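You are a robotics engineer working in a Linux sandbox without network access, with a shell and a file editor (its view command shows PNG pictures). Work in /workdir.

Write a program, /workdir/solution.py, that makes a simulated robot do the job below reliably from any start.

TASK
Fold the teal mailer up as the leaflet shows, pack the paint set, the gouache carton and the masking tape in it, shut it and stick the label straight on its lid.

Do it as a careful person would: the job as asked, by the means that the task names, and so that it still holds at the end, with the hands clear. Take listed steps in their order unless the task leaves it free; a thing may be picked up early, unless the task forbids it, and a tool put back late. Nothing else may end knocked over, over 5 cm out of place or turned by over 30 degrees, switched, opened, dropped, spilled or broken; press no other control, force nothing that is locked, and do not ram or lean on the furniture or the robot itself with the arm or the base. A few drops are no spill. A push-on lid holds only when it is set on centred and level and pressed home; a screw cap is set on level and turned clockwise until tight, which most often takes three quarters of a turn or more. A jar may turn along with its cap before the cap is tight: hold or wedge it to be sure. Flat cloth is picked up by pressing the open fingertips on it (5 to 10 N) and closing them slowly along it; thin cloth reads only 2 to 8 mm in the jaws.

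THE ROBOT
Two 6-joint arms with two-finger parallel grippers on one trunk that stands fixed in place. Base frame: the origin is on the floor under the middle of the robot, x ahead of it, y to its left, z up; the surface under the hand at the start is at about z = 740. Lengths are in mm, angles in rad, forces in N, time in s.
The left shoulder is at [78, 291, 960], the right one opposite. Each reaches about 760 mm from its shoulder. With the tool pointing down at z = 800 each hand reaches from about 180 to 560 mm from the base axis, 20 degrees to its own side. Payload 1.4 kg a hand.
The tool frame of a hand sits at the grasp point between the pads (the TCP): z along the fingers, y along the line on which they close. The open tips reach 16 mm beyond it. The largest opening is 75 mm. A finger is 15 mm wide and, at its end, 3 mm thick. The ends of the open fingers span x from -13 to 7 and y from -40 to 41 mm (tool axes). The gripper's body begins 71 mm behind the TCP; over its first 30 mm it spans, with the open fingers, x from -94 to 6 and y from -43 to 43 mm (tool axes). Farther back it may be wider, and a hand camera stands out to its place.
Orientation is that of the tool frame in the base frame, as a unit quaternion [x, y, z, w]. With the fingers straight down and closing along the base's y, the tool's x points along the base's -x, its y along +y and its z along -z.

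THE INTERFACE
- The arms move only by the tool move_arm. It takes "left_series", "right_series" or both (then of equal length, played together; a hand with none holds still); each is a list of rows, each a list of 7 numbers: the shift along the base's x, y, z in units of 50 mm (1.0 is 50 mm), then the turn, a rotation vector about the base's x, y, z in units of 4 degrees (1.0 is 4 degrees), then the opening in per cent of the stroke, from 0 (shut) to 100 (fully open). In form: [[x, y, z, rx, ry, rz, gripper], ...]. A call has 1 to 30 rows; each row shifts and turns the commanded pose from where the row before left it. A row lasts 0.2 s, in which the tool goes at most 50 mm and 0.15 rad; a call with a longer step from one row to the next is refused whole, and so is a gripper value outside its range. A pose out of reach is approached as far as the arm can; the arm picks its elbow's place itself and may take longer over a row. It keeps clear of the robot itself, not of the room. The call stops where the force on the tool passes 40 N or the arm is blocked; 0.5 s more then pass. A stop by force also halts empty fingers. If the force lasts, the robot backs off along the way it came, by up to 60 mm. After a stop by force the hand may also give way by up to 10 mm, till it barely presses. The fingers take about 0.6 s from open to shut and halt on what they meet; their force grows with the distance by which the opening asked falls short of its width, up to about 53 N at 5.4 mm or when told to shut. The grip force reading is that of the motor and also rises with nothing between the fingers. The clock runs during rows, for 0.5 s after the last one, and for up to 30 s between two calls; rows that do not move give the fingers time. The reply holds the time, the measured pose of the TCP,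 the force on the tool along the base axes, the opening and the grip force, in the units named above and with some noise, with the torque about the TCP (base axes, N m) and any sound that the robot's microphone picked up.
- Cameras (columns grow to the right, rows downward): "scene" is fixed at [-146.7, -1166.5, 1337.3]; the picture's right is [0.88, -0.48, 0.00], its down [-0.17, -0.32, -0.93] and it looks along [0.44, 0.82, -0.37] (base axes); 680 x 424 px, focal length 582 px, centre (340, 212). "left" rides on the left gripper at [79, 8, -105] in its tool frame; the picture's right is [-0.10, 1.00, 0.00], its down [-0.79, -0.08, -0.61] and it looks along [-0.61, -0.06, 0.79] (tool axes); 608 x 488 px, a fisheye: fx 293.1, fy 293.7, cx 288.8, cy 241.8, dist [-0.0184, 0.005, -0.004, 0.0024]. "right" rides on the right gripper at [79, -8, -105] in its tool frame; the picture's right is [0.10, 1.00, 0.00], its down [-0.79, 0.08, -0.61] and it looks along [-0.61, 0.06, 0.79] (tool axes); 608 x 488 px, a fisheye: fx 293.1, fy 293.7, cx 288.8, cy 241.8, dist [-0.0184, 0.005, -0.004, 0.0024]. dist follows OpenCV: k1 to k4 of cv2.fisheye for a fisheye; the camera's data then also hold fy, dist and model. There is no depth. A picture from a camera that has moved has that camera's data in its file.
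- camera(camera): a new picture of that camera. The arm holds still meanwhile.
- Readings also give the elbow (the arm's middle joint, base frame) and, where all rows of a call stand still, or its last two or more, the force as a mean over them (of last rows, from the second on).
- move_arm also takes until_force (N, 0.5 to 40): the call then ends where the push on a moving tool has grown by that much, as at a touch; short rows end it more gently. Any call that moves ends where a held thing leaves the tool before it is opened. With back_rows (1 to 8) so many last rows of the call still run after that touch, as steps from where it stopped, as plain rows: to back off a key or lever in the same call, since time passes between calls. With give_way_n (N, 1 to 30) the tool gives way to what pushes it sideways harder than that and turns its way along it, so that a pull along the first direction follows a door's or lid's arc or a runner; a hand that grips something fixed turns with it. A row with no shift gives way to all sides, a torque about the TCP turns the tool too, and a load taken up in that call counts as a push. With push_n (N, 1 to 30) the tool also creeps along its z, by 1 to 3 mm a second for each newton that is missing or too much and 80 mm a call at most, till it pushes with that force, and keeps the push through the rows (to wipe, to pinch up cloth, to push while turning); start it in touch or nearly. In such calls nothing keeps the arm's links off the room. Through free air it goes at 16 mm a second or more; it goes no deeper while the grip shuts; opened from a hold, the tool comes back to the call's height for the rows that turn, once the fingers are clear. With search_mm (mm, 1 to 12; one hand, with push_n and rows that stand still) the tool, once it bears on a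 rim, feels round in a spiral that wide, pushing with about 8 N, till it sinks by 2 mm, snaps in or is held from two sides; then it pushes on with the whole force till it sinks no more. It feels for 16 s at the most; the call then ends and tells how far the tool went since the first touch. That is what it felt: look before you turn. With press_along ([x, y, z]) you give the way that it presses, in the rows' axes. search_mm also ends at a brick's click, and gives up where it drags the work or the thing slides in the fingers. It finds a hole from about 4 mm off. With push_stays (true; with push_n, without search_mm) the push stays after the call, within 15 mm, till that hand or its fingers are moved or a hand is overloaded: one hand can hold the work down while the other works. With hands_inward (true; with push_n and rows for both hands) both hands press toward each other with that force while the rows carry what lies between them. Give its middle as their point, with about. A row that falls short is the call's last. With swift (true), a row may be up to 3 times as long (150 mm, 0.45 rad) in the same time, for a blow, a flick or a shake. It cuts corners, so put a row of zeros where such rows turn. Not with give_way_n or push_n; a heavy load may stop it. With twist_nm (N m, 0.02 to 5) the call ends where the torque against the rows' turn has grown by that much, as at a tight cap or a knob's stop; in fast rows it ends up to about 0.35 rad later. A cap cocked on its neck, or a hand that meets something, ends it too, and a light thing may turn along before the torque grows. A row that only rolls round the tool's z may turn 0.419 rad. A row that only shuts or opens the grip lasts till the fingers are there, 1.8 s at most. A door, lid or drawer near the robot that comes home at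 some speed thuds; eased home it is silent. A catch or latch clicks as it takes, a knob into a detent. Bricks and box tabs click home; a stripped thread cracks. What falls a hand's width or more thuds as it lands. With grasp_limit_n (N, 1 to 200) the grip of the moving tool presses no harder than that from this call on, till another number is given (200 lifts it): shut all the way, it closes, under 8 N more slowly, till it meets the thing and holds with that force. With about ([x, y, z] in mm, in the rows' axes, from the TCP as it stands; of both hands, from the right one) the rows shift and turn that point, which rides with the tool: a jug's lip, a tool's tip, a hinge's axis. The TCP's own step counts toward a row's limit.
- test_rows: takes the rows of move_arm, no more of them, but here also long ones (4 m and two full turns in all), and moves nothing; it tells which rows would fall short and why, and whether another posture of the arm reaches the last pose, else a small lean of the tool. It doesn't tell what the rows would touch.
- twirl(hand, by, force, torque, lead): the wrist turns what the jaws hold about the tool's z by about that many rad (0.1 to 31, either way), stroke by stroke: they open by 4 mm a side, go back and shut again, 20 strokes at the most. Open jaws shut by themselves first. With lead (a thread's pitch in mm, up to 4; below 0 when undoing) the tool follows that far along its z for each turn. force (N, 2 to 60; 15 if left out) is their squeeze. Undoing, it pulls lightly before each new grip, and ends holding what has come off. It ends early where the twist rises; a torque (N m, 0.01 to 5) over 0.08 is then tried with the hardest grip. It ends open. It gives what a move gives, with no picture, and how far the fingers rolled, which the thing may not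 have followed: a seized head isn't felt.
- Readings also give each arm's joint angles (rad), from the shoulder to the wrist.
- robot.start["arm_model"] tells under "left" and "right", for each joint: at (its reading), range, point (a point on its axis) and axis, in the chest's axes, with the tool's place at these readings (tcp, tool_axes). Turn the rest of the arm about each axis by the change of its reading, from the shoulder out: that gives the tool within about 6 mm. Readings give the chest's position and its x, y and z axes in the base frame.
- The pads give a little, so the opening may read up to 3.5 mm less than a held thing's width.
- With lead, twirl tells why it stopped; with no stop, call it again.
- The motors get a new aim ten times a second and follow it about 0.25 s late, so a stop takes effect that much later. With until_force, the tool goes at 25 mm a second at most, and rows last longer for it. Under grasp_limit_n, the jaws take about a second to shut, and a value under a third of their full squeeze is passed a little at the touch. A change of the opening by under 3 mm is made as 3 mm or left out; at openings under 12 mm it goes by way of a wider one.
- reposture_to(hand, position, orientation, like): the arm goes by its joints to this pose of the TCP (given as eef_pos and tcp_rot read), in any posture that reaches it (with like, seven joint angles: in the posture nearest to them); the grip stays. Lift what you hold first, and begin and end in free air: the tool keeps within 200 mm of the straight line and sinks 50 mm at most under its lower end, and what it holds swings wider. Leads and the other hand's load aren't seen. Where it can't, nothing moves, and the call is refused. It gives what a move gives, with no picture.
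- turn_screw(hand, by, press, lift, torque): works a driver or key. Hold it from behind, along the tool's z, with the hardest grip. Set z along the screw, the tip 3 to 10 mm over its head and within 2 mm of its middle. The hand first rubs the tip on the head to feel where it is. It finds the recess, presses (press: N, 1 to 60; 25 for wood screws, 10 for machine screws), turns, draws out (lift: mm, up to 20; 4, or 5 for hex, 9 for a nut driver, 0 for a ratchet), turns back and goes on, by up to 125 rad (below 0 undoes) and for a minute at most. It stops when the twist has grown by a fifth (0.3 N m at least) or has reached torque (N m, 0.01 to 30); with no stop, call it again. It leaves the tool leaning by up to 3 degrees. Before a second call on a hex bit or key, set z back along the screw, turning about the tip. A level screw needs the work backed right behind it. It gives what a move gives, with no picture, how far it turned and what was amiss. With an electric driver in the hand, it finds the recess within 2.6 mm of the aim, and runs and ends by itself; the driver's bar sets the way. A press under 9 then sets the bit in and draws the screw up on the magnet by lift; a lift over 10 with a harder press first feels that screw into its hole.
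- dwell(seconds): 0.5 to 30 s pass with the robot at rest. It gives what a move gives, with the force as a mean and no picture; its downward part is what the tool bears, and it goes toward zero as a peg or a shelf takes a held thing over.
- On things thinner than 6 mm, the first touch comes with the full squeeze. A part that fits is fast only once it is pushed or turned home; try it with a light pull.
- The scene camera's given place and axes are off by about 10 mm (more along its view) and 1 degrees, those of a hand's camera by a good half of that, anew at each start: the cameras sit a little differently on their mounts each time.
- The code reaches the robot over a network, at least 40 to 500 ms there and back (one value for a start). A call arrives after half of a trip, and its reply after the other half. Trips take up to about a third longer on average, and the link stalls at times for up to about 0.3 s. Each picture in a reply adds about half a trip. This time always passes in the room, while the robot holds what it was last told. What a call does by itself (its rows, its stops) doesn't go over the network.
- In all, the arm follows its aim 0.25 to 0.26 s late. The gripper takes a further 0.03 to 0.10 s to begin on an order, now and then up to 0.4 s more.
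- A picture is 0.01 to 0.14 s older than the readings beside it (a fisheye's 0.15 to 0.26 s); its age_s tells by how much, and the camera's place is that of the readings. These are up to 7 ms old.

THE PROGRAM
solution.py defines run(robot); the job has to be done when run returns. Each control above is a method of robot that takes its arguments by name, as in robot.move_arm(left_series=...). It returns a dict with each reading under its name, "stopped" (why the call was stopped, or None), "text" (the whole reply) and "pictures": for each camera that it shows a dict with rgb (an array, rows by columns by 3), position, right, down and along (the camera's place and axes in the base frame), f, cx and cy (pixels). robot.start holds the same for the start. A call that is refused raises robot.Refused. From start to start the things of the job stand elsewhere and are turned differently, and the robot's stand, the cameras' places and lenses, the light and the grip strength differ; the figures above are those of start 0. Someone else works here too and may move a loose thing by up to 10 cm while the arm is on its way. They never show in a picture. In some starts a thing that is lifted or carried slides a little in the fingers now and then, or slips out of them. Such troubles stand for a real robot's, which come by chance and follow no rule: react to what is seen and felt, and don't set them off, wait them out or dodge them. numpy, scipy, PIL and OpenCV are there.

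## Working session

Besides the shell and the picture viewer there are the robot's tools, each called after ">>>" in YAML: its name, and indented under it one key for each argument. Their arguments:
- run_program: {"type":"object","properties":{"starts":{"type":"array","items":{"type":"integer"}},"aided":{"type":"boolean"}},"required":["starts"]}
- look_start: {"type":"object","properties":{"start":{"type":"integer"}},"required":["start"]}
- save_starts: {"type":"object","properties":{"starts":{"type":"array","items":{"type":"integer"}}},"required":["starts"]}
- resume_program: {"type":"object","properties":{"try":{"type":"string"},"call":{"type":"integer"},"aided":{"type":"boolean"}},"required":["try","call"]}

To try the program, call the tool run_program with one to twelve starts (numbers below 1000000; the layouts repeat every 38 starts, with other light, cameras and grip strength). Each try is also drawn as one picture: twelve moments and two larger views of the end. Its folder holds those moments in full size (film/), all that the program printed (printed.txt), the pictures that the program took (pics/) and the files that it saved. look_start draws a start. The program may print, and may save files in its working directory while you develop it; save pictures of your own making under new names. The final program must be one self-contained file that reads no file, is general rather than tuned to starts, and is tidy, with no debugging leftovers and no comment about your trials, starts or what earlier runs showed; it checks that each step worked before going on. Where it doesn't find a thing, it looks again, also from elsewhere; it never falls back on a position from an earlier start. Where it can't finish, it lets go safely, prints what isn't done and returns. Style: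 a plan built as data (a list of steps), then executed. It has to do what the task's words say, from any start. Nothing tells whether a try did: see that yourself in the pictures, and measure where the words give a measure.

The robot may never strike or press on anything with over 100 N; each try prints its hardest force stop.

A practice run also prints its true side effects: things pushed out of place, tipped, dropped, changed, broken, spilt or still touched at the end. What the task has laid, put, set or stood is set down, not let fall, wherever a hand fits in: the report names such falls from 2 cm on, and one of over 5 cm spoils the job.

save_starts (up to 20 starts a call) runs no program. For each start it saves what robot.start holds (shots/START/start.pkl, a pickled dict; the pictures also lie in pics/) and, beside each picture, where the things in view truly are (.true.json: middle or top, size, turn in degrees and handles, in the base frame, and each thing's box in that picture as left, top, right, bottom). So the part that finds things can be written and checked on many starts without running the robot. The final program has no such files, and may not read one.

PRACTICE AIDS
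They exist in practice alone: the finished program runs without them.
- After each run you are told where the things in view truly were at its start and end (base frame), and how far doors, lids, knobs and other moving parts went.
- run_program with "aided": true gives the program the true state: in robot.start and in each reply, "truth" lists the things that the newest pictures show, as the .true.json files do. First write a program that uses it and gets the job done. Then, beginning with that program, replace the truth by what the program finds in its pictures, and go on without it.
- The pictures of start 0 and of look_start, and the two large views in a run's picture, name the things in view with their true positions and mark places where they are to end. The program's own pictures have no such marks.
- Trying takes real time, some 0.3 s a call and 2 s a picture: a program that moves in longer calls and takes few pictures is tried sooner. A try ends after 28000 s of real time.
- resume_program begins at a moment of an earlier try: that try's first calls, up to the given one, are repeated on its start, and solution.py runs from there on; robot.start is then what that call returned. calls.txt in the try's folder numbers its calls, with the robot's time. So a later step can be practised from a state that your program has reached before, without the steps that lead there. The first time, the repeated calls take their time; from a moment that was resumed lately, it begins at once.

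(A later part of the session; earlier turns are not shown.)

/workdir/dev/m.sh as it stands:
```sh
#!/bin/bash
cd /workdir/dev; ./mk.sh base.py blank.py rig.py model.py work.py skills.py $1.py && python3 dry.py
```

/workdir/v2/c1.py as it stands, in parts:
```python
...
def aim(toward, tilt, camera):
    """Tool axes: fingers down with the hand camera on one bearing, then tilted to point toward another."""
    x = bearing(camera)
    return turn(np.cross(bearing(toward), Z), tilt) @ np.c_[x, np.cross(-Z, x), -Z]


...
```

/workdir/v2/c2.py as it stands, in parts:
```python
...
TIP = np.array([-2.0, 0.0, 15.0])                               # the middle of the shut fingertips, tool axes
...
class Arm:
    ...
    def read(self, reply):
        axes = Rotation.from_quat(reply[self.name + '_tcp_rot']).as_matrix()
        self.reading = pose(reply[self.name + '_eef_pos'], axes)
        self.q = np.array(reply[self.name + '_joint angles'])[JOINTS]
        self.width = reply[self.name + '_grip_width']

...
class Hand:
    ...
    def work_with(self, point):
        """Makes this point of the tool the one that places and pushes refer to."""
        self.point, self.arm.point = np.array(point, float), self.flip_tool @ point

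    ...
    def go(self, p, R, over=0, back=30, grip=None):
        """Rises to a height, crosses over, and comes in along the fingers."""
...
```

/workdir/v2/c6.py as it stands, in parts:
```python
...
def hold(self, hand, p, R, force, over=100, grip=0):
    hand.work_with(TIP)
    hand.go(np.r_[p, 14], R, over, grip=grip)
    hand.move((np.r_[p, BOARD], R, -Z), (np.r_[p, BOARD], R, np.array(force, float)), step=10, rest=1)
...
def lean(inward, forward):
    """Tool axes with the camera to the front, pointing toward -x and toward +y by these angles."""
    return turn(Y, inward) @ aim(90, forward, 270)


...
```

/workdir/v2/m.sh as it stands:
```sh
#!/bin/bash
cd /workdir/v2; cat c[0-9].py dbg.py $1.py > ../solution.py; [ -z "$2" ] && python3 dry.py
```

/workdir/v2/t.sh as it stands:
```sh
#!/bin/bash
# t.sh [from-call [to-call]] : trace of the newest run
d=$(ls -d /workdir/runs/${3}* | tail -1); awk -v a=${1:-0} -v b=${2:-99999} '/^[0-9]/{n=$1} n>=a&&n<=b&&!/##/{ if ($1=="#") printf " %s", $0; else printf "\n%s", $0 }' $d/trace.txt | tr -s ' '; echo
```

```bash
cd /workdir/v2; cat c6.py y1.py x18.py dbg.py dry.py
```

```text
NOOKS = {'notch': ((0, -107, 0), (0, -1, 0))}
for s in SIDES:
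    NOOKS['front', s] = ((s * 146, -59, 0), (s * 0.8, -0.6, 0))
    NOOKS['back', s] = ((s * 146, 59, 0), (s * 0.8, 0.6, 0))
    NOOKS['flap', s] = ((s * 84, 221, 0), (s * 0.8, 0.6, 0))
PAIRS = [pair[::k] for s in SIDES for k in SIDES
         for pair in ((('front', s), ('back', -s)), (('flap', s), ('front', -s)), (('flap', s), 'notch'))]


def standing(arm, p):
    """The tool pose with the shut fingertips standing at p, leaning only as far as the reach demands."""
    d = (p - shoulder(arm))[:2]
    tilt = np.clip((norm(d) - 400) / 4.5, 0, 42)
    R = aim(heading(d), tilt, heading(-d) - 30 * arm.side)
    return pose(p + Z * 7 * sin(tilt) - R @ TIP, R)


def pair_score(pair,frames):
    P=np.array([apply(F,[NOOKS[k][0] for k in pair]) for F in frames]); r=np.hypot(P[...,0]-60,P[...,1]-[300,-300])
    return min((P[:,0,1]-P[:,1,1]).min(),230)-3*(np.maximum(r-520,0)+np.maximum(230-r,0)+np.maximum(285-P[...,0],0)).max(0).sum()


def carry(self, end, pair=None, squeeze=3.5, down=2):
    """Slides the blank to a new place between two fingertips that stand in opposite nooks of its outline."""
    rig, start = self.rig, self.mailer.frame
    frames = [blend(start, end, t) for t in np.linspace(0, 1, 6)]
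    pair = pair or max(PAIRS, key=lambda p: pair_score(p, frames))
    seats, outs = (np.array([NOOKS[k][i] for k in pair], float) for i in (0, 1))
    inward = np.outer(SIDES, unit(seats[1] - seats[0]))

    def ways(*stops):
        return {arm: [(standing(arm, apply(F, seat + out * off + Z * z)), F[:3, :3] @ d * force - Z * down * (z == 0), 0)
                      for F, off, z, force in stops] for arm, seat, out, d in zip(rig.arms, seats, outs, inward)}

    for arm, ((T, _, _),) in ways((start, 16, 40, 0)).items():
        arm.point, arm.grip = TIP, 0
        rig.travel(arm, [shifted(P, Z * max(0, TABLE + 110 - P[2, 3])) for P in (arm.goal(), T)] + [T])
    rig.move(ways((start, 16, 10, 0), (start, 16, 0, 0)), step=10, rest=1)
    rig.move(ways((start, 0, 0, squeeze)), step=6, rest=1)
    rig.move(ways(*[(F, 0, 0, squeeze) for F in frames[1:]]), step=15, rest=1)
    aimed = end
    for _ in range(3):
        tips, wanted = np.array([apply(arm.now(), TIP) for arm in rig.arms]), apply(end, seats)
        spin = turn(Z, wrap(heading(wanted[1] - wanted[0]) - heading(tips[1] - tips[0])))
        error = shifted(about(tips.mean(0), spin), (wanted - tips).mean(0) * [1, 1, 0])
        if norm(apply(error, tips) - tips, axis=1).max() < 4:
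            break
        aimed = error @ aimed
        rig.move(ways((aimed, 0, 0, squeeze)), step=10, rest=1)
    rig.move(ways((end, 0, 0, 0), (end, 16, 2, 0), (end, 16, 50, 0)), step=15)
    self.mailer.frame = end
Job.carry = carry


def sight(self, arm, free=(), choices=None):
    picture, mailer = self.rig.look(arm), self.mailer
    angles = dict(mailer.angles)
    if choices is not None:
        angles[free[0]] = best_angle(picture, mailer.frame, angles, free[0], choices)
    frame, angles, _, count = fit_silhouette([picture], mailer.frame, angles, free)
    say('sight', count, frame[:2, 3], round(yaw_of(frame), 1), {short(k): round(angles[k]) for k in free}, '|', SPY.state(True))
    if count >= 30:
        mailer.frame, mailer.angles = frame, angles
Job.sight = sight


def hold(self, hand, p, R, force, over=100, grip=0):
    hand.work_with(TIP)
    hand.go(np.r_[p, 14], R, over, grip=grip)
    hand.move((np.r_[p, BOARD], R, -Z), (np.r_[p, BOARD], R, np.array(force, float)), step=10, rest=1)
Job.hold = hold


def arc(crease, out, angle, r):
    """A point r from a crease on the outer face of a panel at this angle, the face's normal and the way up the panel."""
    up = bearing(out) * cos(angle) + Z * sin(angle)
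    normal = Z * cos(angle) - bearing(out) * sin(angle)
    return np.r_[crease, BOARD / 2] + up * r - normal * BOARD / 2, normal, up


def pad(R, out, opening):
    """The end of the pad of the finger that lies toward a bearing."""
    return TIP + Y * np.sign(R[:, 1] @ bearing(out)) * opening / 2


def swing(self, hand, crease, out, stops, force, most, strut=0):
    """Pushes a panel round its crease through stops (angle, radius, tool axes), as hard as it takes.

    Gives the angle that the fingertip came to while it was on the panel.
    """
    forces, reached = np.array([force, 0.0]), 0
    for k, (angle, r, R) in enumerate(stops + stops[-1:] * 4):
        p, *ways = arc(crease, out, angle, r)
        hand.move((p, R, (forces - [0, strut]) @ ways), step=max(6, r / 8))
        lag, ways = np.array(ways) @ (p - hand.tip()), np.array(ways) @ hand.axes().T
        note(angle, forces, lag)
        if strut and lag[1] > 2 * strut:
            break
        reached = angle - math.degrees(lag[0] / r)
        if k >= len(stops) - 1 and (lag[0] < 1.5 or forces[0] == most):
            break
        forces += np.clip(0.8 * np.linalg.solve(ways @ hand.arm.give() @ ways.T, lag), -2, 3)
        forces[0] = np.clip(forces[0], 0, most)
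        forces[1] = np.clip(forces[1], -0.4 * forces[0], 0.4 * forces[0]) * (not strut)
    return reached
Job.swing = swing


def prise(self, hand, crease, out, width, R, push, top, opening=45):
    """Presses a pad against a panel's cut edge and takes it up by friction."""
    edge, _, n = arc(crease, out, 0, width)
    hand.work_with(pad(R, out, opening))
    hand.go(edge + n * 10 + Z * 10, R, 60, grip=opening)
    hand.move((edge + n * 9, R, -3 * Z), (edge, R, -3 * n - 3 * Z), (edge, R, -push * n - 3 * Z), step=4, rest=1)
    hand.work_with(hand.point + R.T @ (edge - hand.tip()))
    reached = self.swing(hand, crease, out, [(a, width, R) for a in np.linspace(0, top, 6)[1:]], push / 6, push / 2, push)
    hand.move((hand.tip(), R), (edge + n * 20 + Z * hand.tip()[2], R))
    return reached
Job.prise = prise


def lean(inward, forward):
    """Tool axes with the camera to the front, pointing toward -x and toward +y by these angles."""
    return turn(Y, inward) @ aim(90, forward, 270)


def spot(name, angles, r, along):
    """A point r from a panel's crease on its outer face, the face's normal and the way up the panel."""
    _, point, out, _ = PANELS[name]
    P, out = panel_pose(name, angles), np.r_[out, 0]
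    return apply(P, np.r_[point, 0] + out * r + np.abs(np.cross(out, Z)) * along), P[:3, 2], P[:3, :3] @ out
def front(j,peak=163):
    h,L=j.hands(1); c=(-26,-56.5)
    j.hold(L,[-26,18],aim(270,50,180),[0,-5,-25]); 
    say(j.prise(h,c,270,54.5,aim(90,9,180),14,28)); ck('pried')
    R=lambda a:aim(90,np.interp(a,[90,150],[28,45]),180)
    h.work_with(pad(R(0),270,20)); h.go(np.array([-26,-121,12.]),R(0),30,back=0,grip=20)
    h.move(([-26,-121,2],R(0),-3*Z),([-26,-107,2],R(0),5*Y-2*Z),step=4,rest=1)
    say(j.swing(h,c,270,[(a,r,R(a)) for a,r in ((15,49),(30,47),(45,44),(65,42),(85,42),(105,42),(122,42),(136,42),(146,43),(155,44),(peak,45))],3,24)); ck('f')
    h.move(*[(arc(c,270,a,44)[0],R(a)) for a in (150,120,95,75)],([-26,-100,80],R(70)),step=12,rest=1)
    L.withdraw(60); j.park(L.arm); j.mailer.angles={'front':87,('front ear',1):-38,('front ear',-1):-38}; ck('front')
def back(j):
    h,L=j.hands(1); c=(0,56.5)
    j.hold(h,[0,-25],aim(90,14,180),[0,2,-20]); ck('held')
    say(j.prise(L,(0,111.7),90,156,aim(270,10,180),5,30)); ck('pried2')
    R=aim(270,35,180); L.work_with(pad(R,90,40)); L.go(np.array([0,280,10.]),R,60,grip=40)
    L.move(([0,280,3],R),([0,255,3],R),step=5)
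    L.move(*[(arc(c,90,a,r)[0],R,arc(c,90,a,r)[1]) for a,r in ((5,195),(15,190),(30,188),(45,186),(60,186),(75,186),(88,186))],step=25,rest=1)
    L.move(*[(arc(c,90,a,r)[0],R) for a,r in ((65,190),(45,195),(42,250))],step=25,rest=1)
    ck('let')
    L.work_with(TIP); R=lambda a:aim(270,np.interp(a,[55,120],[72,40]),180)
    L.move(([0,290,70],R(50)),grip=0); L.move(([0,140,28],R(50)),(arc(c,90,45,46)[0],R(50)),step=15)
    f=j.swing(L,c,90,[(a,47,R(a)) for a in (60,75,90,105,115,125,133,140)],3,14); ck('147')
    L.move(*[(arc(c,90,a,44)[0],R(a)) for a in (140,120,90,65)],([0,150,50],R(55)),([0,260,70],R(55)),step=12,rest=1)
    j.mailer.angles.update(back=74,lid=-12); h.withdraw(110); j.park(h.arm); ck('back')
PIN=np.array([-35,-56.5,32.]); PR=aim(0,25,180)
def slide(j,hand,end):
    m=j.mailer; hand.work_with(TIP); p,R=PIN,PR
    hand.go(p,R,260,back=45,grip=36); hand.move((p,R),grip=0,rest=4); m.angles['front']=90
    start=m.frame; stops=[]
    for t in np.linspace(0,1,5)[1:]:
        m.frame=blend(start,end,t); stops+=hand.way((p,R,-Z))[hand.arm]
    j.rig.move({hand.arm:stops},step=12,rest=2); hand.push(-15*Z)
def ear(j,near,side,wall,top=172):
    A=j.mailer.angles; name=wall+' ear'; y=1 if wall=='back' else -1; b0=A.get((name,side),0)
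    near.work_with(TIP)
    def at(b,f=0):
        p,n,up=spot((name,1),{**A,(name,1):b},36,y*84)
        R=lean(np.interp(b,[30,160],[45,25]),np.interp(b,[60,140],[30,42])) if y>0 else lean(25,np.interp(b,[40,130],[18,0]))
        return p-n*np.interp(b,[b0,b0+60],[14,6]),R,n*f
    p,R,_=at(b0-20); near.go(p+[30,0,0],R,100,back=0,grip=0)
    near.move((p,R),*[at(b,np.interp(b,[0,170],[1,3])) for b in np.linspace(b0,top,8)],step=10,rest=2); note(SPY.state(True))
    p,R,_=at(135); near.move(at(top),at(135),(p+[10,0,45],R),step=12,rest=1); A[name,side]=88
def drag(j,hand,side):
    hand.work_with(TIP); A=j.mailer.angles; wall=A['back']
    def at(a,f=0): return spot(('back ear',1),{'back':a,('back ear',1):90},31,56.5+15)[0]*[0,1,1]+[90,0,0],lean(0,np.interp(a,[60,90],[15,33])),-f*Z
    p,R,_=at(wall); hand.go(p+[7,0,0],R,110,back=50,grip=46)
    hand.move((p,R),grip=0,rest=7,grasp_limit_n=8)
    hand.move(at(wall,1),at((wall+90)/2,4),at(92,7),step=4,rest=1); hand.push(-7*Z,grasp_limit_n=200,rest=3); hand.push(-14*Z); A['back']=90
def stand(j,near):
    R=lean(0,20); near.work_with(TIP)
    near.go(np.array([45,-105,45.]),R,110,back=0,grip=0)
    near.move(([45,-85,42],R),([45,-62,42],R,3*Y),step=6,rest=2); near.move(([45,-62,42],R),([45,-80,42],R),([45,-100,80],R),step=8)
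def chain(a,b,c,r,y=-10,name='inner'):
    return spot((name,1),{('outer',1):a,('top',1):b,('inner',1):c},r,y)
def fork(x,z,w,tilt,f=(0,0,0),y=-5,fw=28):
    R=lean(tilt,fw); return np.array([x,y,z])+w/2*np.array([cos(tilt),0,-sin(tilt)]),R,np.array(f,float),w
def scoop(a,b,c,tilt,force,d=20,y=-5):
    e,n,up=chain(a,b,c,53,y); s=max(a+b+c,99-tilt)
    back=np.array([cos(s),0,sin(s)]); return e-d*back-3*np.cross(back,Y),lean(tilt,25),n*force
def under(j,side):
    near,far=j.hands(side); p,R=far.goal(); T=about(np.array([-93,0,0.]),turn(Y,-6))
    far.move((apply(T,p),T[:3,:3]@R,-6*Z),step=8,rest=2); Rn=lean(38,25)
    near.go(np.array([222,-5,14.]),Rn,110,back=20,grip=0)
    near.move(([222,-5,8],Rn),([192,-5,8],Rn,-X),step=5,rest=2)
    j.rig.move({**far.way((p,R,-14*Z)),**near.way(scoop(10,6,4,40,.7))},step=6,rest=2); ck('under')
    for s in ((22,11,6,44,1.2),(38,15,8,46,1.5),(55,18,8,46,1.5),(72,20,8,44,2),(88,22,9,42,2)): near.move(scoop(*s),step=8)
    ck('up')
def roll(j,side):
    near,far=j.hands(side)
    for s in ((70,80,45,36,(-2,0,-1)),(58,68,53,32,(-2.5,0,-2)),(52,58,48,24,(-3,0,-3)),(53,45,43,14,(-3,0,-4)),(57,35,38,6,(-3,0,-4)),(65,28,30,2,(-3,0,-4)),(75,26,20,0,(-2,0,-3)),(85,26,10,0,(-1,0,-1))):
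        near.move(fork(*s),step=5,rest=1)
    near.move(fork(85,26,10,0)[:2],grip=0,rest=3); ck('shut')
exec(open('/workdir/v2/y1.py').read())
def experiment(robot):
    j=begin(robot,'058','w'); front(j); back(j); h,L=j.hands(1)
    slide(j,L,on_table(390,30,-90)); ck('slid')
    ear(j,h,1,'front'); ck('e1'); j.mailer.angles['back']=68; ear(j,h,1,'back',150); j.mailer.angles['back']=58; ck('e2'); drag(j,h,1); ck('drag')
    L.move((PIN,PR),step=8); L.move((PIN,PR),grip=36,rest=3); L.withdraw(70); L,h=j.hands(-1); j.mailer.angles['front']=82
    ear(j,L,-1,'front'); ck('e3'); ear(j,L,-1,'back'); ck('e4'); stand(j,L); ck('stood')
    under(j,-1); roll(j,-1)

# ================================================================ development harness
import sys,types,pickle,glob,traceback,os,time
np.set_printoptions(precision=1,suppress=True,linewidth=200)
NAMES={'front wall':'front','back wall':'back','lid':'lid','tuck flap':'flap'}
for s_,n_ in {1:'right',-1:'left'}.items():
    for k_,v_ in {'front ear':'front ear','back ear':'back ear','lid wing':'wing','outer wall':'outer','wall top':'top','inner wall':'inner'}.items(): NAMES[n_+' '+k_]=(v_,s_)
def short(n): return n[:2] if isinstance(n,str) else ''.join(w[0] for w in n[0].split()).upper()+('r' if n[1]>0 else 'l')
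HAND_BALLS=np.array([[-4,0,0,10],[-14,0,-22,22],[-25,0,-48,32],[-62,0,-58,24],[-18,20,-85,26],[-18,-20,-85,26],[-70,20,-85,26],[-70,-20,-85,26],[-44,0,-125,32],[-44,0,-166,36],[75,0,-115,22],[45,0,-125,12],[15,0,-125,12]],float)
GUARD=np.array([[0,-3,-4,7,8],[0,-86,-5,-57,11],[0,-2,28,-58,9],[0,-2,-28,-58,9],[0,-38,-6,-132,19],[0,-89,35,-71,7],[0,-85,-38,-86,8],[0,-43,0,-162,34],[0,91,0,-118,7],[0,48,0,-117,7],
  [1,34,-3,-13,29],[2,-1,9,-1,49],[2,-9,-42,71,23],[2,-17,-39,12,26],[1,-30,2,-4,31],[3,-3,7,-10,47],[3,-4,8,22,44],[3,-2,-32,65,32],[3,0,-27,107,37],[3,-12,-30,142,38],[3,-24,-32,178,39],[3,0,0,224,46],[3,-11,3,266,56],[3,-41,-45,212,49]],float)
def _axes(z,x):
    z=unit(z); x=unit(x-z*(x@z)); return np.c_[x,np.cross(z,x),z]
def gap(A,B): return (norm(A[:,None,:3]-B[None,:,:3],axis=2)-A[:,None,3]-B[None,:,3]).min()
def guard(a,q):
    T,P,A=a.nominal(q); F=np.array([T,pose(P[4],_axes(A[5],A[4])),pose(P[3],_axes(A[4],A[3])),pose(P[3],_axes(P[2]-P[3],A[3]))])[GUARD[:,0].astype(int)]
    return np.c_[np.einsum('kij,kj->ki',F[:,:3,:3],GUARD[:,1:4])+F[:,:3,3],GUARD[:,4]]
def balls(a,q,real=True):
    T=a.actual(q)[0] if real else a.nominal(q)[0]
    return np.c_[apply(T,HAND_BALLS[:,:3]),HAND_BALLS[:,3]]
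def hand_points(w):
    P=[]
    for z,x0,t in zip(*[np.interp(np.linspace(15,-57,19),[-57,-40,-20,0,15],v) for v in ([-57,-40,-20,0,15],[-100,-58,-39,-20,-8],[22,16,9,5,3])]):
        for x in np.linspace(x0,5,max(3,int((5-x0)/8))):
            for s in (1,-1): P+=[(x,s*w/2,z),(x,s*(w/2+t),z)]
    P+=[(x,y,z) for x in np.linspace(-94,6,9) for y in np.linspace(-43,43,7) for z in (-63,-90)]
    P+=[(-44+30*math.cos(a),30*math.sin(a),z) for a in np.arange(8)*math.pi/4 for z in (-110,-140,-170,-195)]
    P+=[(x,y,z) for x in (62,88) for y in (-22,0,22) for z in (-98,-130)]
    return np.array(P,float)
from scipy.spatial import cKDTree
import functools
@functools.lru_cache(None)
def cloud(w):
    P=list(hand_points(w))+[(x,y,z) for x in np.linspace(-94,6,11) for y in np.linspace(-43,43,10) for z in (-63,-76,-89,-102) if z in (-63,-102) or x in (-94,6) or abs(y)==43]
    P+=[(x,y,-122) for x in range(0,70,10) for y in (-10,10)]+[(x,y,z) for x in (62,75,88) for y in (-22,-11,0,11,22) for z in (-98,-114,-130)]
    P+=[(-44+33*cos(a),33*sin(a),z) for a in range(0,360,24) for z in range(-110,-200,-12)]
    P=np.array(P,float); return P,cKDTree(P)
def apart(A,wa,B,wb):
    return cloud(5*round(wa/5))[1].query(apply(inv(A)@B,cloud(5*round(wb/5))[0]),distance_upper_bound=60)[0].min().clip(0,60)-3
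def panel_gap(P,angles,name):
    L=apply(inv(panel_pose(name,angles)),P); a=np.array(PANELS[name][3],float); d=np.roll(a,-1,0)-a; r=L[:,None,:2]-a
    t=np.clip((r*d).sum(2)/(d*d).sum(1),0,1); e=norm(r-t[...,None]*d,axis=2).min(1)
    cross=((r[...,1]<0)!=(r[...,1]<d[:,1]))&(r[...,0]<d[:,0]*r[...,1]/(d[:,1]+1e-9)); e[cross.sum(1)%2==1]=0
    return np.hypot(e,np.maximum(np.abs(L[:,2]-1.5)-1.5,0))
def clear(T,w,angles,skip=25,below=12):
    H=hand_points(w); P=apply(T,H[H[:,2]<15-skip])
    d={short(n):panel_gap(P,angles,n).min() for n in PANELS}; d['table']=P[:,2].min()
    return {n:round(v) for n,v in sorted(d.items(),key=lambda t:t[1])[:3] if v<below}
class Spy:
    def __init__(s,robot):
        s.robot=robot; s.start=robot.start; s.calls=0; s.A={}; s.F=None; s.things={}; s.shown={}; s.t=0; s.see(robot.start); s.file=open('trace.txt','w'); s.warn={}; s.pics=[]; s.sounds=[]
    def see(s,r):
        s.t=r.get('time',s.t); s.last=r
        for t in r.get('truth') or []:
            n=t['name'].replace('teal mailer ',''); s.things[n]=t
            if n in NAMES and 'now' in t: s.A[NAMES[n]]=t['now']
            if n=='teal mailer': s.F=t
    def state(s,full=False):
        d={short(n):round(v) for n,v in s.A.items()}
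        if s.F: d['@']=(*[round(c) for c in s.F['centre']],round(s.F['yaw']),round(s.F.get('tilt',0)))
        o=' '.join(f'{k}={v}'.replace(' ','') for k,v in d.items() if (v if full else v!=s.shown.get(k,0))); s.shown=d; return o
    def log(s,*a): print(*a,file=s.file,flush=True)
    def __getattr__(s,name):
        def call(**kw):
            r=getattr(s.robot,name)(**kw); s.calls+=1; s.see(r); return r
        return call
SPY=None; JOB=None
def note(*a): SPY.log('   #',*a)
def say(*a): print(*a); SPY.log('   ##',*a)
_row=Arm.row; _send=Rig.send; _look=Rig.look
def row(a,T,push,grip):
    r=_row(a,T,push,grip); a.__dict__.setdefault('_rows',[]).append((a.target,a.target+a.bend,grip)); return r
def send(g,rows,options):
    n=max(map(len,rows.values())); Q=[a.__dict__.pop('_rows',None) or [(a.target,a.target+a.bend,a.grip)]*n for a in g.arms]; w=[]
    gs=min(apart(*[v for a,q in zip(g.arms,Q) for v in (a.actual(q[i][0])[0],q[i][2])]) for i in range(n)); gc=min(gap(*(guard(a,q[i][1]) for a,q in zip(g.arms,Q))) for i in range(n))
    if gs<10 or gc<10: w.append(f'GAP{gs:.0f}/{gc:.0f}')
    for a,q in zip(g.arms,Q):
        if a.name+'_series' not in rows: continue
        qc=np.array([x[1] for x in q]); lim=np.minimum(qc-a.limits[0],a.limits[1]-qc).min(0)
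        if lim.min()<.02: w.append(f'{a.name[0]}JOINT{lim.argmin()}')
        B=np.concatenate([balls(a,x,False) for x in qc])
        if 'DRY' in globals() and JOB.mailer.frame is not None:
            Fi=inv(JOB.mailer.frame); A=JOB.mailer.angles; hits={}
            for i,x in enumerate(q):
                T=Fi@a.actual(x[0])[0]
                for k,v in clear(T,x[2],A,0 if TRAVEL else 35,12 if TRAVEL else 3).items(): hits[k]=min(hits.get(k,(99,)),(v,i))
                G=guard(a,x[0])[10:]; P=apply(Fi,G[:,:3]); v=min([(panel_gap(P,A,k)-G[:,3]).min() for k in PANELS]+[(P[:,2]-G[:,3]).min()])
                if v<10: hits['arm']=min(hits.get('arm',(99,)),(round(v),i))
            if hits: w.append(a.name[0]+'HIT '+' '.join(f'{k}:{v}@{i}' for k,(v,i) in hits.items()))
        if ((B[:,0]-B[:,3]<165)&(B[:,2]-B[:,3]<860)).any(): w.append(a.name[0]+'BODY')
    try: _send(g,rows,options)
    except Trouble as e: w.append('STOP '+str(e)); raise
    finally:
        F=JOB.mailer.frame if JOB.mailer.frame is not None else np.eye(4); o=[]
        for a in g.arms:
            if a.name+'_series' not in rows: continue
            T=inv(F)@a.now(); p=apply(T,a.point); e=p-apply(inv(F)@a.goal(),a.point); f=F[:3,:3].T@a.push
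            i=lambda v:','.join(f'{x:.0f}' for x in v)
            o.append(f'{a.name[0].upper()} {i(p)} e{i(e)}'+(f' f{i(f)}' if norm(f) else '')+f' w{a.width:.0f}')
            c=clear(T,a.width,SPY.A or JOB.mailer.angles,below=4)
            if c: o.append('!'+','.join(c))
        snd=[l for l in SPY.last['text'].split('\n') if 'sound' in l.lower() or 'heard' in l.lower()]
        SPY.log(SPY.calls,*o,'|',SPY.state(),*w,*snd)
        if w: SPY.warn[SPY.calls]=w
def look(g,a):
    p=_look(g,a); SPY.pics.append(dict(call=SPY.calls,arm=a.name,data=dict(p.__dict__),A=dict(SPY.A),F=SPY.F,frame=JOB.mailer.frame,angles=dict(JOB.mailer.angles),things=dict(SPY.things),tools={b.name:(b.now(),b.width) for b in g.arms})); return p
TRAVEL=False; _travel=Rig.travel
def travel(g,*a,**k):
    global TRAVEL
    TRAVEL=True
    try: _travel(g,*a,**k)
    finally: TRAVEL=False
Rig.travel=travel
Arm.row=row; Rig.send=send; Rig.look=look
_m=types.ModuleType('sol'); sys.modules['sol']=_m
for _k,_v in list(globals().items()):
    if isinstance(_v,type) and _v.__module__==Arm.__module__ and _v is not Arm: setattr(_m,_k,_v); _v.__module__='sol'
_m.Arm=Arm; Arm.__module__='sol'
def ck(name):
    r=JOB.rig.robot; JOB.rig.robot=None
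    pickle.dump((JOB,SPY.calls,SPY.A,SPY.F,SPY.things),open(f'ck_{name}.pkl','wb')); JOB.rig.robot=r
    say('CK',name,SPY.calls,f't{SPY.t:.0f}',SPY.state(True))
def begin(robot,run=None,name=None):
    global SPY,JOB
    SPY=Spy(robot)
    if run:
        JOB,SPY.calls,SPY.A,SPY.F,SPY.things=pickle.load(open(glob.glob(f'/workdir/runs/{run}_*/ck_{name}.pkl')[0],'rb')); JOB.rig.robot=SPY; SPY.state()
        if 'DRY' in globals(): robot.bind(JOB); SPY.A={}
    else:
        JOB=Job(SPY)
        if 'DRY' in globals(): robot.bind(JOB)
    return JOB
def run(robot):
    try: experiment(robot)
    except Trouble as e: say('TROUBLE',e)
    except Exception: say(traceback.format_exc()[-900:])
    finally:
        if SPY:
            say('END',SPY.calls,f't{SPY.t:.0f}',SPY.state(True),list(SPY.warn)); pickle.dump(SPY.pics,open('pics.pkl','wb'))
"""Kinematic dry run of ../solution.py"""
import sys,os,pickle,numpy as np
src=open('/workdir/solution.py').read(); ns={'__name__':'solx'}
os.makedirs('/tmp/dry',exist_ok=True); os.chdir('/tmp/dry')
exec(compile(src,'/workdir/solution.py','exec'),ns); ns['DRY']=True
Rot=ns['Rotation']; st=pickle.load(open('/workdir/shots/11/start.pkl','rb')); st.pop('truth',None)
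class Mock:
    start=st; t=0
    def bind(s,job): s.g=job.rig
    def reply(s):
        r=dict(time=round(s.t,1),stopped=None,text='',truth=[],pictures=st['pictures'])
        for a in s.g.arms:
            h=a.name; q=a.target+a.bend*ns['FLEX']/(1+ns['FLEX']); T=a.nominal(q)[0]
            r[h+'_eef_pos']=T[:3,3]; r[h+'_tcp_rot']=Rot.from_matrix(T[:3,:3]).as_quat(); r[h+'_joint angles']=np.insert(q,2,0)
            r[h+'_grip_width']=a.grip; r[h+'_force']=[0,0,0]; r[h+'_grip_force']=0; r[h+'_ft_torque']=[0,0,0]
        return r
    def move_arm(s,left_series=None,right_series=None,**kw):
        s.t+=.7+.2*len(left_series or right_series); return s.reply()
    def camera(s,camera): return s.reply()
    def dwell(s,seconds): return s.reply()
exec(open('/workdir/v2/drypatch.py').read(),ns)
ns['run'](Mock())
```

```bash
cd /workdir/v2; python3 - <<'E'
s=open('y1.py').read()
s=s.replace("j.hold(h,[0,-25],aim(90,14,180),[0,2,-20])","j.hold(h,[0,-21],aim(90,11,180),[0,2,-20])")
s=s.replace("lean(25,np.interp(b,[40,130],[18,0]))","lean(25,np.interp(b,[-50,40,100,155],[5,18,18,0]))")
s=s.replace("near.go(p+[30,0,0],R,100,back=0,grip=0)","near.go(p+[30,0,0],R,110,back=0,grip=0)")
s=s.replace("R=lean(0,20); near.work_with(TIP)\n    near.go(np.array([45,-105,45.])","R=lean(0,16); near.work_with(TIP)\n    near.go(np.array([45,-95,45.])").replace("([45,-100,80],R),step=8)","([45,-90,80],R),step=8)")
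open('y1.py','w').write(s)
s=open('x18.py').read().replace('390,30','410,30'); open('x18.py','w').write(s)
E
./m.sh x18; grep 'GAP\|JOI\|BODY\|HIT' /tmp/dry/trace.txt
```

```text
27.99976149463227
CK pried 99 t23 @=(381,-31,742,3,0)
163.01087440605554
CK f 112 t41 @=(381,-31,742,3,0)
CK front 115 t51 @=(381,-31,742,3,0)
CK held 118 t58 @=(381,-31,742,3,0)
29.99827855555059
CK pried2 127 t70 @=(381,-31,742,3,0)
CK let 132 t83 @=(381,-31,742,3,0)
CK 147 142 t99 @=(381,-31,742,3,0)
CK back 145 t111 @=(381,-31,742,3,0)
CK slid 151 t131 @=(381,-31,742,3,0)
CK e1 154 t143 @=(381,-31,742,3,0)
CK e2 157 t153 @=(381,-31,742,3,0)
CK drag 163 t167 @=(381,-31,742,3,0)
CK e3 169 t185 @=(381,-31,742,3,0)
CK e4 172 t195 @=(381,-31,742,3,0)
CK stood 175 t203 @=(381,-31,742,3,0)
CK under 180 t214 @=(381,-31,742,3,0)
CK up 185 t222 @=(381,-31,742,3,0)
CK shut 194 t236 @=(381,-31,742,3,0)
END 194 t236 @=(381,-31,742,3,0) [152, 156, 161, 167, 168, 169, 170, 171, 172, 176, 180, 194]
152 R 126,-95,29 e0,0,0 w0 |  rHIT FEr:0@12
156 R 62,44,36 e0,0,0 f-1,2,-1 w0 |  rHIT BEr:1@2
161 R 90,25,15 e0,0,0 f0,0,-7 w0 !BEr |  rHIT BEr:2@10
167 L -126,-99,23 e0,0,0 w0 |  lHIT FEl:0@18
168 L -55,-48,30 e0,0,0 f0,-3,-0 w0 |  lHIT arm:7@23
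169 L -80,-30,78 e0,0,0 w0 |  lHIT arm:7@0
170 L -148,83,29 e0,0,0 w0 |  lHIT Wl:9@4
171 L -55,44,29 e0,0,0 f0,3,-0 w0 !Wl |  lHIT Wl:1@20
172 L -80,26,74 e0,0,0 w0 |  lHIT Wl:1@0
176 R 92,25,16 e0,0,0 f0,0,-6 w0 !BEr,Wr,li |  rHIT Wr:2@0 li:2@0
180 L -197,-5,11 e0,0,0 f0,0,1 w0 R 90,25,15 e-0,-0,-0 f0,0,-14 w0 !BEr,li,Wr |  rHIT Wr:2@0 li:2@1
194 L -90,-5,26 e0,0,0 w0 !FEl |  lHIT FEl:2@0
```

```bash
cd /workdir/v2; python3 - <<'E'
s=open('y1.py').read()
s=s.replace("near.go(p+[30,0,0],R,110,back=0,grip=0)","near.go(p+([40,0,0] if y>0 else [0,-12,0]),R,110,back=0,grip=0)")
open('y1.py','w').write(s)
E
./m.sh x18 >/dev/null; grep 'GAP\|JOI\|BODY\|HIT' /tmp/dry/trace.txt
```

```text
152 R 96,-107,29 e0,0,0 w0 |  rHIT FEr:4@13
156 R 62,44,36 e0,0,0 f-1,2,-1 w0 |  rHIT BEr:1@3
161 R 90,25,15 e0,0,0 f0,0,-7 w0 !BEr |  rHIT BEr:2@10
167 L -96,-111,23 e0,0,0 w0 !FEl |  lHIT FEl:1@18
168 L -55,-48,30 e0,0,0 f0,-3,-0 w0 |  lHIT arm:7@22
169 L -80,-30,78 e0,0,0 w0 |  lHIT arm:7@0
171 L -55,44,29 e0,0,0 f0,3,-0 w0 !Wl |  lHIT Wl:1@21
172 L -80,26,74 e0,0,0 w0 |  lHIT Wl:1@0
176 R 92,25,16 e-0,0,0 f0,0,-6 w0 !BEr,Wr,li |  rHIT Wr:2@0 li:2@0
180 L -197,-5,11 e0,0,0 f0,0,1 w0 R 90,25,15 e0,0,0 f0,0,-14 w0 !BEr,li,Wr |  rHIT Wr:2@0 li:2@1
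194 L -90,-5,26 e0,0,0 w0 !FEl |  lHIT FEl:2@0
```

>>> resume_program:
  try: "079_start11"
  call: 87
  aided: true

```text
start 11: the program ran to its end; ended at 438 s after 112 calls; force stops 0; side effects: pc mailer is still touched; pc mailer left front ear is still touched; pc mailer right side is still touched; pc mailer right front ear is still touched; picture: runs/080_start11/film.png
truly, at the start (base frame, mm): teal mailer middle [424.0, 25.0, 741.0], turned -67.0 degrees; paint set middle [518.0, 330.0, 750.0], turned 20.0 degrees; teal mailer inside top [428.0, 27.0, 743.0], turned -67.0 degrees; gouache carton middle [405.0, 340.0, 751.0], turned 161.0 degrees; masking tape middle [441.0, 507.0, 749.0], turned 161.0 degrees; label middle [473.0, -305.0, 815.0], turned -85.0 degrees; teal mailer left inner wall middle [353.0, 193.0, 741.0], turned to 0.0 degrees (shut 90.0, open 0.0); sienna watercolour pan middle [393.0, -558.0, 752.0], turned -91.0 degrees; teal mailer left wall top middle [365.0, 165.0, 741.0], turned to 0.0 degrees (shut 90.0, open 0.0); teal mailer left outer wall middle [377.0, 136.0, 741.0], turned to -0.0 degrees (shut 90.0, open 0.0); lime watercolour pan middle [457.0, -557.0, 752.0], turned -84.0 degrees; rose watercolour pan middle [393.0, -603.0, 752.0], turned -90.0 degrees; teal mailer left front ear middle [303.0, 98.0, 741.0], turned to -0.0 degrees (shut 90.0, open 0.0); label feeder middle [523.0, -301.0, 777.0], turned -85.0 degrees; teal mailer left back ear middle [455.0, 163.0, 741.0], turned to 0.0 degrees (shut 90.0, open 0.0); grey watercolour pan middle [457.0, -605.0, 752.0], turned -93.0 degrees
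truly, at the end (base frame, mm): teal mailer middle [411.0, 26.0, 742.0], turned -93.0 degrees; paint set middle [518.0, 330.0, 750.0], turned 20.0 degrees; teal mailer inside top [415.0, 26.0, 743.0], turned -93.0 degrees; gouache carton middle [405.0, 340.0, 751.0], turned 161.0 degrees; masking tape middle [441.0, 507.0, 749.0], turned 161.0 degrees; label middle [473.0, -305.0, 815.0], turned -85.0 degrees; teal mailer left front ear middle [384.0, 118.0, 768.0], turned to 87.5 degrees (shut 90.0, open 0.0); teal mailer right outer wall middle [405.0, -95.0, 741.0], turned to 0.2 degrees (shut 90.0, open 0.0); teal mailer right front ear middle [375.0, -62.0, 767.0], turned to 89.9 degrees (shut 90.0, open 0.0); teal mailer left outer wall middle [416.0, 147.0, 742.0], turned to 0.0 degrees (shut 90.0, open 0.0); teal mailer right wall top middle [404.0, -125.0, 742.0], turned to 0.2 degrees (shut 90.0, open 0.0); teal mailer left wall top middle [418.0, 178.0, 742.0], turned to 0.0 degrees (shut 90.0, open 0.0); teal mailer right back ear middle [488.0, -92.0, 742.0], turned to 0.3 degrees (shut 90.0, open 0.0); teal mailer right inner wall middle [402.0, -156.0, 742.0], turned to 0.0 degrees (shut 90.0, open 0.0); teal mailer front wall middle [355.0, 29.0, 769.0], turned to 91.4 degrees (shut 90.0, open 0.0); teal mailer left inner wall middle [419.0, 208.0, 742.0], turned to -0.0 degrees (shut 90.0, open 0.0)
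truly, parts that move: teal mailer left inner wall turns from 90 (shut) to 0 (open) degrees: 0 at the start, 0 to 0 on the way, -0 at the end; teal mailer left wall top turns from 90 (shut) to 0 (open) degrees: 0 at the start, 0 to 0.1 on the way, 0 at the end; teal mailer left outer wall turns from 90 (shut) to 0 (open) degrees: -0 at the start, -0 to 1.2 on the way, 0 at the end; teal mailer left front ear turns from 90 (shut) to 0 (open) degrees: -0 at the start, -78.9 to 172 on the way, 87.5 at the end; teal mailer left back ear turns from 90 (shut) to 0 (open) degrees: 0 at the start, 0 to 0.4 on the way, 0.4 at the end; teal mailer right front ear turns from 90 (shut) to 0 (open) degrees: -0 at the start, -78.9 to 172 on the way, 89.9 at the end; teal mailer left lid wing turns from 90 (shut) to 0 (open) degrees: 0 at the start, 0 to 0.3 on the way, 0.2 at the end; teal mailer front wall turns from 90 (shut) to 0 (open) degrees: 0 at the start, -0.1 to 161.2 on the way, 91.4 at the end
30.645969982676394
CK pried 99 t221 fr=10 @=(381,-31,741,3,0)
156.05987345140397
CK f 116 t242 FEl=-79 FEr=-79 fr=161 @=(381,-31,741,3,0)
CK front 119 t254 FEl=-42 FEr=-42 fr=87 @=(381,-31,741,3,0)
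CK held 122 t260 FEl=-42 FEr=-42 fr=87 @=(381,-31,741,3,0)
29.61730691083396
CK pried2 132 t273 FEl=-42 FEr=-42 fr=87 @=(381,-31,741,3,0)
CK let 137 t286 FEl=-42 FEr=-42 fr=87 @=(381,-31,741,3,0)
CK 147 147 t301 FEl=-42 FEr=-42 fr=87 fl=1 @=(381,-31,741,3,0)
CK back 150 t314 FEl=-42 FEr=-42 fr=87 fl=1 @=(381,-31,742,3,0)
CK slid 156 t334 FEl=-42 FEr=-42 fr=90 fl=1 @=(410,29,742,-89,0)
CK e1 159 t346 FEl=-42 FEr=92 fr=90 fl=1 @=(410,29,742,-89,0)
CK e2 162 t356 FEl=-42 FEr=92 fr=90 fl=1 @=(410,29,742,-89,0)
CK drag 168 t369 FEl=-42 FEr=94 fr=90 fl=1 @=(410,29,742,-90,0)
CK e3 174 t387 FEl=92 FEr=92 fr=75 fl=1 @=(409,28,742,-89,0)
CK e4 177 t397 FEl=92 FEr=92 fr=75 fl=1 @=(409,28,742,-89,0)
CK stood 180 t405 FEl=92 FEr=91 fr=90 fl=1 @=(414,29,742,-92,0)
CK under 185 t416 FEl=92 FEr=90 fr=90 fl=1 @=(412,27,742,-93,0)
CK up 190 t424 FEl=92 FEr=90 fr=90 fl=1 @=(412,27,742,-93,0)
CK shut 199 t438 FEl=88 FEr=90 fr=91 fl=1 @=(411,26,742,-93,0)
END 199 t438 FEl=88 FEr=90 fr=91 fl=1 @=(411,26,742,-93,0) []
```

```bash
cd /workdir/v2; ./t.sh 119 150
```

```text
119 L -85,367,208 e1,-1,3 w0 | 
120 R 0,-25,43 e0,2,-0 w0 | 
121 R -1,-22,14 e-1,-1,0 w0 | 
122 R 1,-20,9 e1,1,6 f0,2,-20 w0 | 
123 L 2,281,41 e2,-2,2 w45 | 
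124 L 2,277,11 e2,-1,1 w45 | 
125 L 2,269,3 e2,1,3 f-0,-5,-3 w46 | 
126 L -1,268,17 e-1,1,1 f-0,-5,0 w46 | ba=3 li=3 # 6.0 [0.8 0. ] [-0.6 -0.6]
127 L -1,265,33 e-1,1,0 f-0,-5,-1 w46 | ba=5 li=5 fl=1 # 12.0 [ 0.5 -0. ] [-0.1 -0.9]
128 L -1,262,48 e-1,2,-0 f-0,-5,-1 w46 | ba=7 li=8 fl=2 # 18.0 [ 0.3 -0. ] [ 0.6 -1.4]
129 L -1,258,64 e-1,3,0 f-0,-5,-2 w46 | ba=9 li=10 fl=3 # 24.0 [ 0.4 -0. ] [ 0.8 -2.9]
130 L -1,253,77 e-1,6,-1 f-0,-4,-2 w46 | ba=11 li=13 fl=4 # 30.0 [ 0.3 -0. ] [ 3.9 -4.4]
131 L -1,252,79 e-1,4,1 f-0,-5,-2 w46 | # 30.0 [ 0.9 -0. ] [ 1. -4.3]
132 L 1,288,82 e1,-0,2 w45 | ba=0 li=0 fl=0
133 L 0,296,36 e0,-1,1 w40 | 
134 L 1,279,11 e1,-1,1 w40 | 
135 L 1,269,4 e1,14,1 w41 | 
136 L 3,59,192 e3,-6,4 f-0,-1,0 w40 | 
137 L 3,243,170 e3,-0,2 w40 | 
138 L 1,289,74 e1,-1,4 w0 | fl=1
139 L 1,89,33 e1,-1,0 w0 | 
140 L 2,75,51 e2,-6,9 f-0,-3,2 w0 | # 60 [3. 0.] [-10.3 -4.9]
141 L 2,67,51 e2,-3,4 f-0,-1,1 w0 | # 75 [1. 0.3] [-4.2 -3.4]
142 L 0,58,50 e0,-0,1 w0 | # 90 [0. 0.] [-0.5 -1.1]
143 L 1,44,50 e1,-2,2 w0 | # 105 [ 0. -0.] [-0.9 -2.8]
144 L 2,35,49 e2,-3,5 w0 | # 115 [ 0. -0.] [-0.5 -5.4]
145 L 1,29,42 e1,-2,1 f-0,-0,-0 w0 | # 125 [ 0.4 -0.2] [-0.6 -2.1]
146 L 2,24,39 e2,-2,2 f-0,-0,-0 w0 | # 133 [ 0.2 -0.1] [ 0.2 -3. ]
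147 L 3,20,35 e3,-2,2 f-0,-0,-0 w0 | # 140 [ 0.3 -0.1] [ 0.6 -2.9]
148 L 2,260,72 e2,-0,2 w0 | 
149 R 1,-42,111 e1,0,-0 w0 | @=(381,-31,742,3,0)
150 R -125,-290,204 e0,1,-1 w0 | 
```

View /workdir/runs/080_start11/film.png

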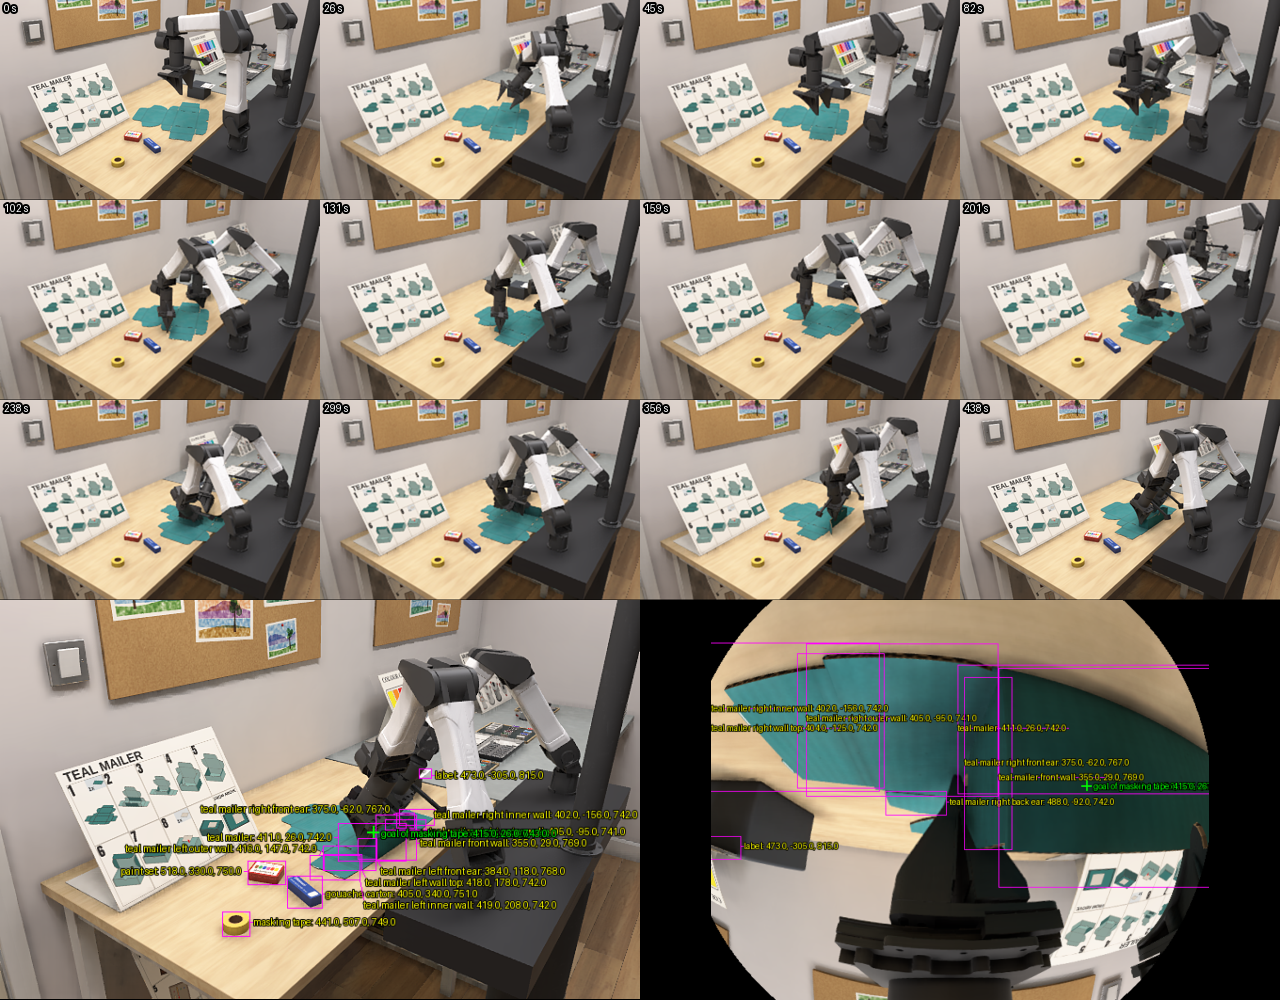

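```bash
cd /workdir/v2; grep -n 'prise' x*.py | cut -c1-220; for r in 06{0,1,2,3,4,5,6}; do echo == $r; ./t.sh 0 9999 $r | grep -n 'fl=\|li=' | head -14 | cut -c1-150; done 2>/dev/null | tail -50
```

```text
x2.py:7:    ok=j.prise(near,[100,207.3],71,aim(161,25,-19),[0,-56.5],X,[(a,np.interp(a,[10,50],[6,3]),np.interp(a,[0,5,15,35],[.5,2,2,0])) for a in (2,5,9,14,20,27,34,41,48,55)])
x6.py:4:    j.prise(near,[208,0],0,[93.2,0],270,8,45); off(near); ck('side')
x6.py:6:    j.prise(near,[141.9,-80],0,[89.9,-80],270,7,60); off(near); ck('fear')
x6.py:8:    j.prise(near,[141.9,80],0,[89.9,80],270,5,60); off(near); ck('bear')
x6.py:10:    j.prise(near,[208,0],0,[93.2,0],270,5,45); off(near); ck('side2')
x7.py:7:    j.prise(Rh,[26,-111],270,[26,-56.5],180,14,60,lift=6,opening=35,tilt=8); off(Rh,-Y); ck('front')
x9.py:4:    say(j.prise(h,c,270,54.5,aim(90,9,180),14,33)); ck('pried')
x9.py:14:    say(j.prise(L,(0,111.7),90,156,aim(270,10,180),5,25)); ck('pried2')
20:106 L 20,27,68 e20,-19,24 f-0,-6,-2 w0 | li=33 fl=94 # 105 6.5 -12.5
21:107 L 19,26,54 e19,-11,13 f-0,-4,-2 w0 | li=34 fl=102 # 118 4.5 -3.9
22:108 L 18,25,47 e18,-5,10 f-0,-2,-2 w0 | fl=107 # 128 2.5 2.0
23:109 L 19,22,38 e19,-3,6 f-0,-3,-3 w0 | li=33 fl=119 @=(387,-94,741,-2,0) # 138 3.7 2.9
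24:110 L 17,20,26 e17,-1,-0 f-0,-3,-5 w0 | li=31 fl=132 # 147 5.6 -0.8
25:111 L 2,150,80 e2,-0,0 w0 | li=13 fl=61
26:112 R 2,-64,115 e2,-1,-1 w0 | li=15 @=(386,-77,741,-2,0)
== 063
4:93 L -0,268,29 e-0,-1,2 f-0,-3,1 w40 | ba=4 li=4
5:95 L -4,283,24 e-4,0,-1 w40 | ba=0 li=0
8:98 L -0,268,29 e0,-1,2 f-0,-5,1 w41 | ba=4 li=4
9:100 L -3,283,23 e-3,1,-2 w40 | ba=0 li=0
12:103 L 2,268,31 e-0,-1,3 f-0,-8,1 w41 | ba=4 li=5
13:105 L -0,281,27 e-0,-1,2 w40 | ba=0 li=0
40:138 L 1,268,30 e-1,-1,2 f-0,-3,1 w40 | ba=4 li=4
41:140 L -4,281,25 e-4,-1,0 w40 | ba=0 li=0
44:143 L 2,268,31 e-0,-1,3 f-0,-5,1 w41 | ba=4 li=4
45:145 L -1,283,27 e-1,1,2 w40 | ba=0 li=0
48:148 L 2,268,31 e-2,-1,3 f-0,-8,1 w41 | ba=4 li=5 fl=1
49:150 L -2,281,25 e-2,-1,0 w40 | ba=0 li=0
== 064
== 065
30:116 L 4,199,142 e4,-16,-3 f-0,-4,-3 w40 | li=5 # prised [ 3.7 -16.3 -0.6]
31:117 L 0,289,143 e0,-1,1 w40 | fl=1
34:120 L 1,260,4 e1,5,1 w40 | fl=0
35:121 L 1,64,188 e1,-1,1 f-0,-1,0 w40 | ba=72 li=22 fl=3
36:122 L 1,241,170 e1,-2,2 w40 | ba=30 li=8 fl=1
38:124 L 3,92,31 e3,1,-2 w0 !li,Wr | ba=42 li=7 @=(381,-32,741,3,0)
42:128 L 2,48,44 e2,1,-1 f-0,-4,-1 w0 | ba=105 li=5 # 105 4.2 1.1
43:129 L 3,47,38 e3,10,-3 f-0,-4,-2 w0 | ba=109 li=0 # 118 4.7 7.3
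44:130 L 2,44,31 e2,13,-6 f-0,-6,-5 w0 | ba=119 li=-13 # 128 7.7 6.4
45:131 L 2,38,29 e2,13,-4 f-0,-7,-8 w0 | ba=129 li=-27 # 138 10.7 5.9
46:132 L 3,34,27 e3,14,1 f-0,-7,-11 w0 | BEl=-4 ba=137 li=-36 BEr=-4 # 147 13.7 7.9
47:133 L 2,33,26 e2,13,-0 f-0,-9,-13 w0 | BEl=-7 ba=138 li=-38 BEr=-7 # 147 16.0 6.7
48:134 L 2,247,68 e2,-1,-0 w0 | BEl=-1 ba=70 BEr=-1 fl=-1
== 066
37:123 L -0,267,14 e-0,-0,1 f-0,-5,0 w46 | ba=2 li=2 # 5.0 [0.8 0. ] [-0.7 0. ]
38:124 L -1,266,27 e-1,0,-0 f-0,-5,-0 w46 | ba=4 li=4 # 10.0 [ 0.5 -0. ] [ 0.1 -0.2]
39:125 L -1,264,40 e-1,1,-0 f-0,-5,-1 w46 | ba=6 li=6 fl=1 # 15.0 [ 0.5 -0. ] [ 0.4 -1.1]
40:126 L -1,261,53 e-1,2,-1 f-0,-5,-1 w46 | ba=8 li=8 fl=2 # 20.0 [ 0.6 -0. ] [ 1.4 -1.7]
41:127 L -1,257,65 e-1,3,-1 f-0,-5,-1 w46 | ba=9 li=11 fl=3 # 25.0 [ 0.9 -0. ] [ 2.4 -2.5]
42:128 L -1,256,67 e-1,2,1 f-0,-5,-1 w46 | fl=4 # 25.0 [ 1.4 -0. ] [-0.3 -2.5]
43:129 L 0,288,67 e0,0,-0 w45 | ba=0 li=1 fl=1
47:133 L 1,65,189 e1,0,2 f-0,-1,0 w40 | ba=73 li=20 fl=3
48:134 L 1,241,169 e1,-2,2 w40 | ba=30 li=8 fl=1
50:136 L 3,93,31 e3,3,-2 w0 !li,Wr | ba=42 li=7
54:140 L 3,42,53 e3,-4,6 f-0,-4,-0 w0 | ba=108 li=6 # 105 [4. 0.6] [-2.3 -6.4]
55:141 L 3,43,43 e3,5,-1 f-0,-3,-2 w0 | ba=111 li=2 # 115 [ 3.9 -0.2] [3.6 3.2]
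56:142 L 3,41,37 e3,10,-3 f-0,-4,-3 w0 | ba=118 li=-7 # 125 [ 5.4 -0.1] [6.6 8.8]
57:143 L 2,35,34 e2,10,-3 f-0,-7,-5 w0 | ba=127 li=-18 # 133 [8.4 0.5] [5.3 8.4]
```

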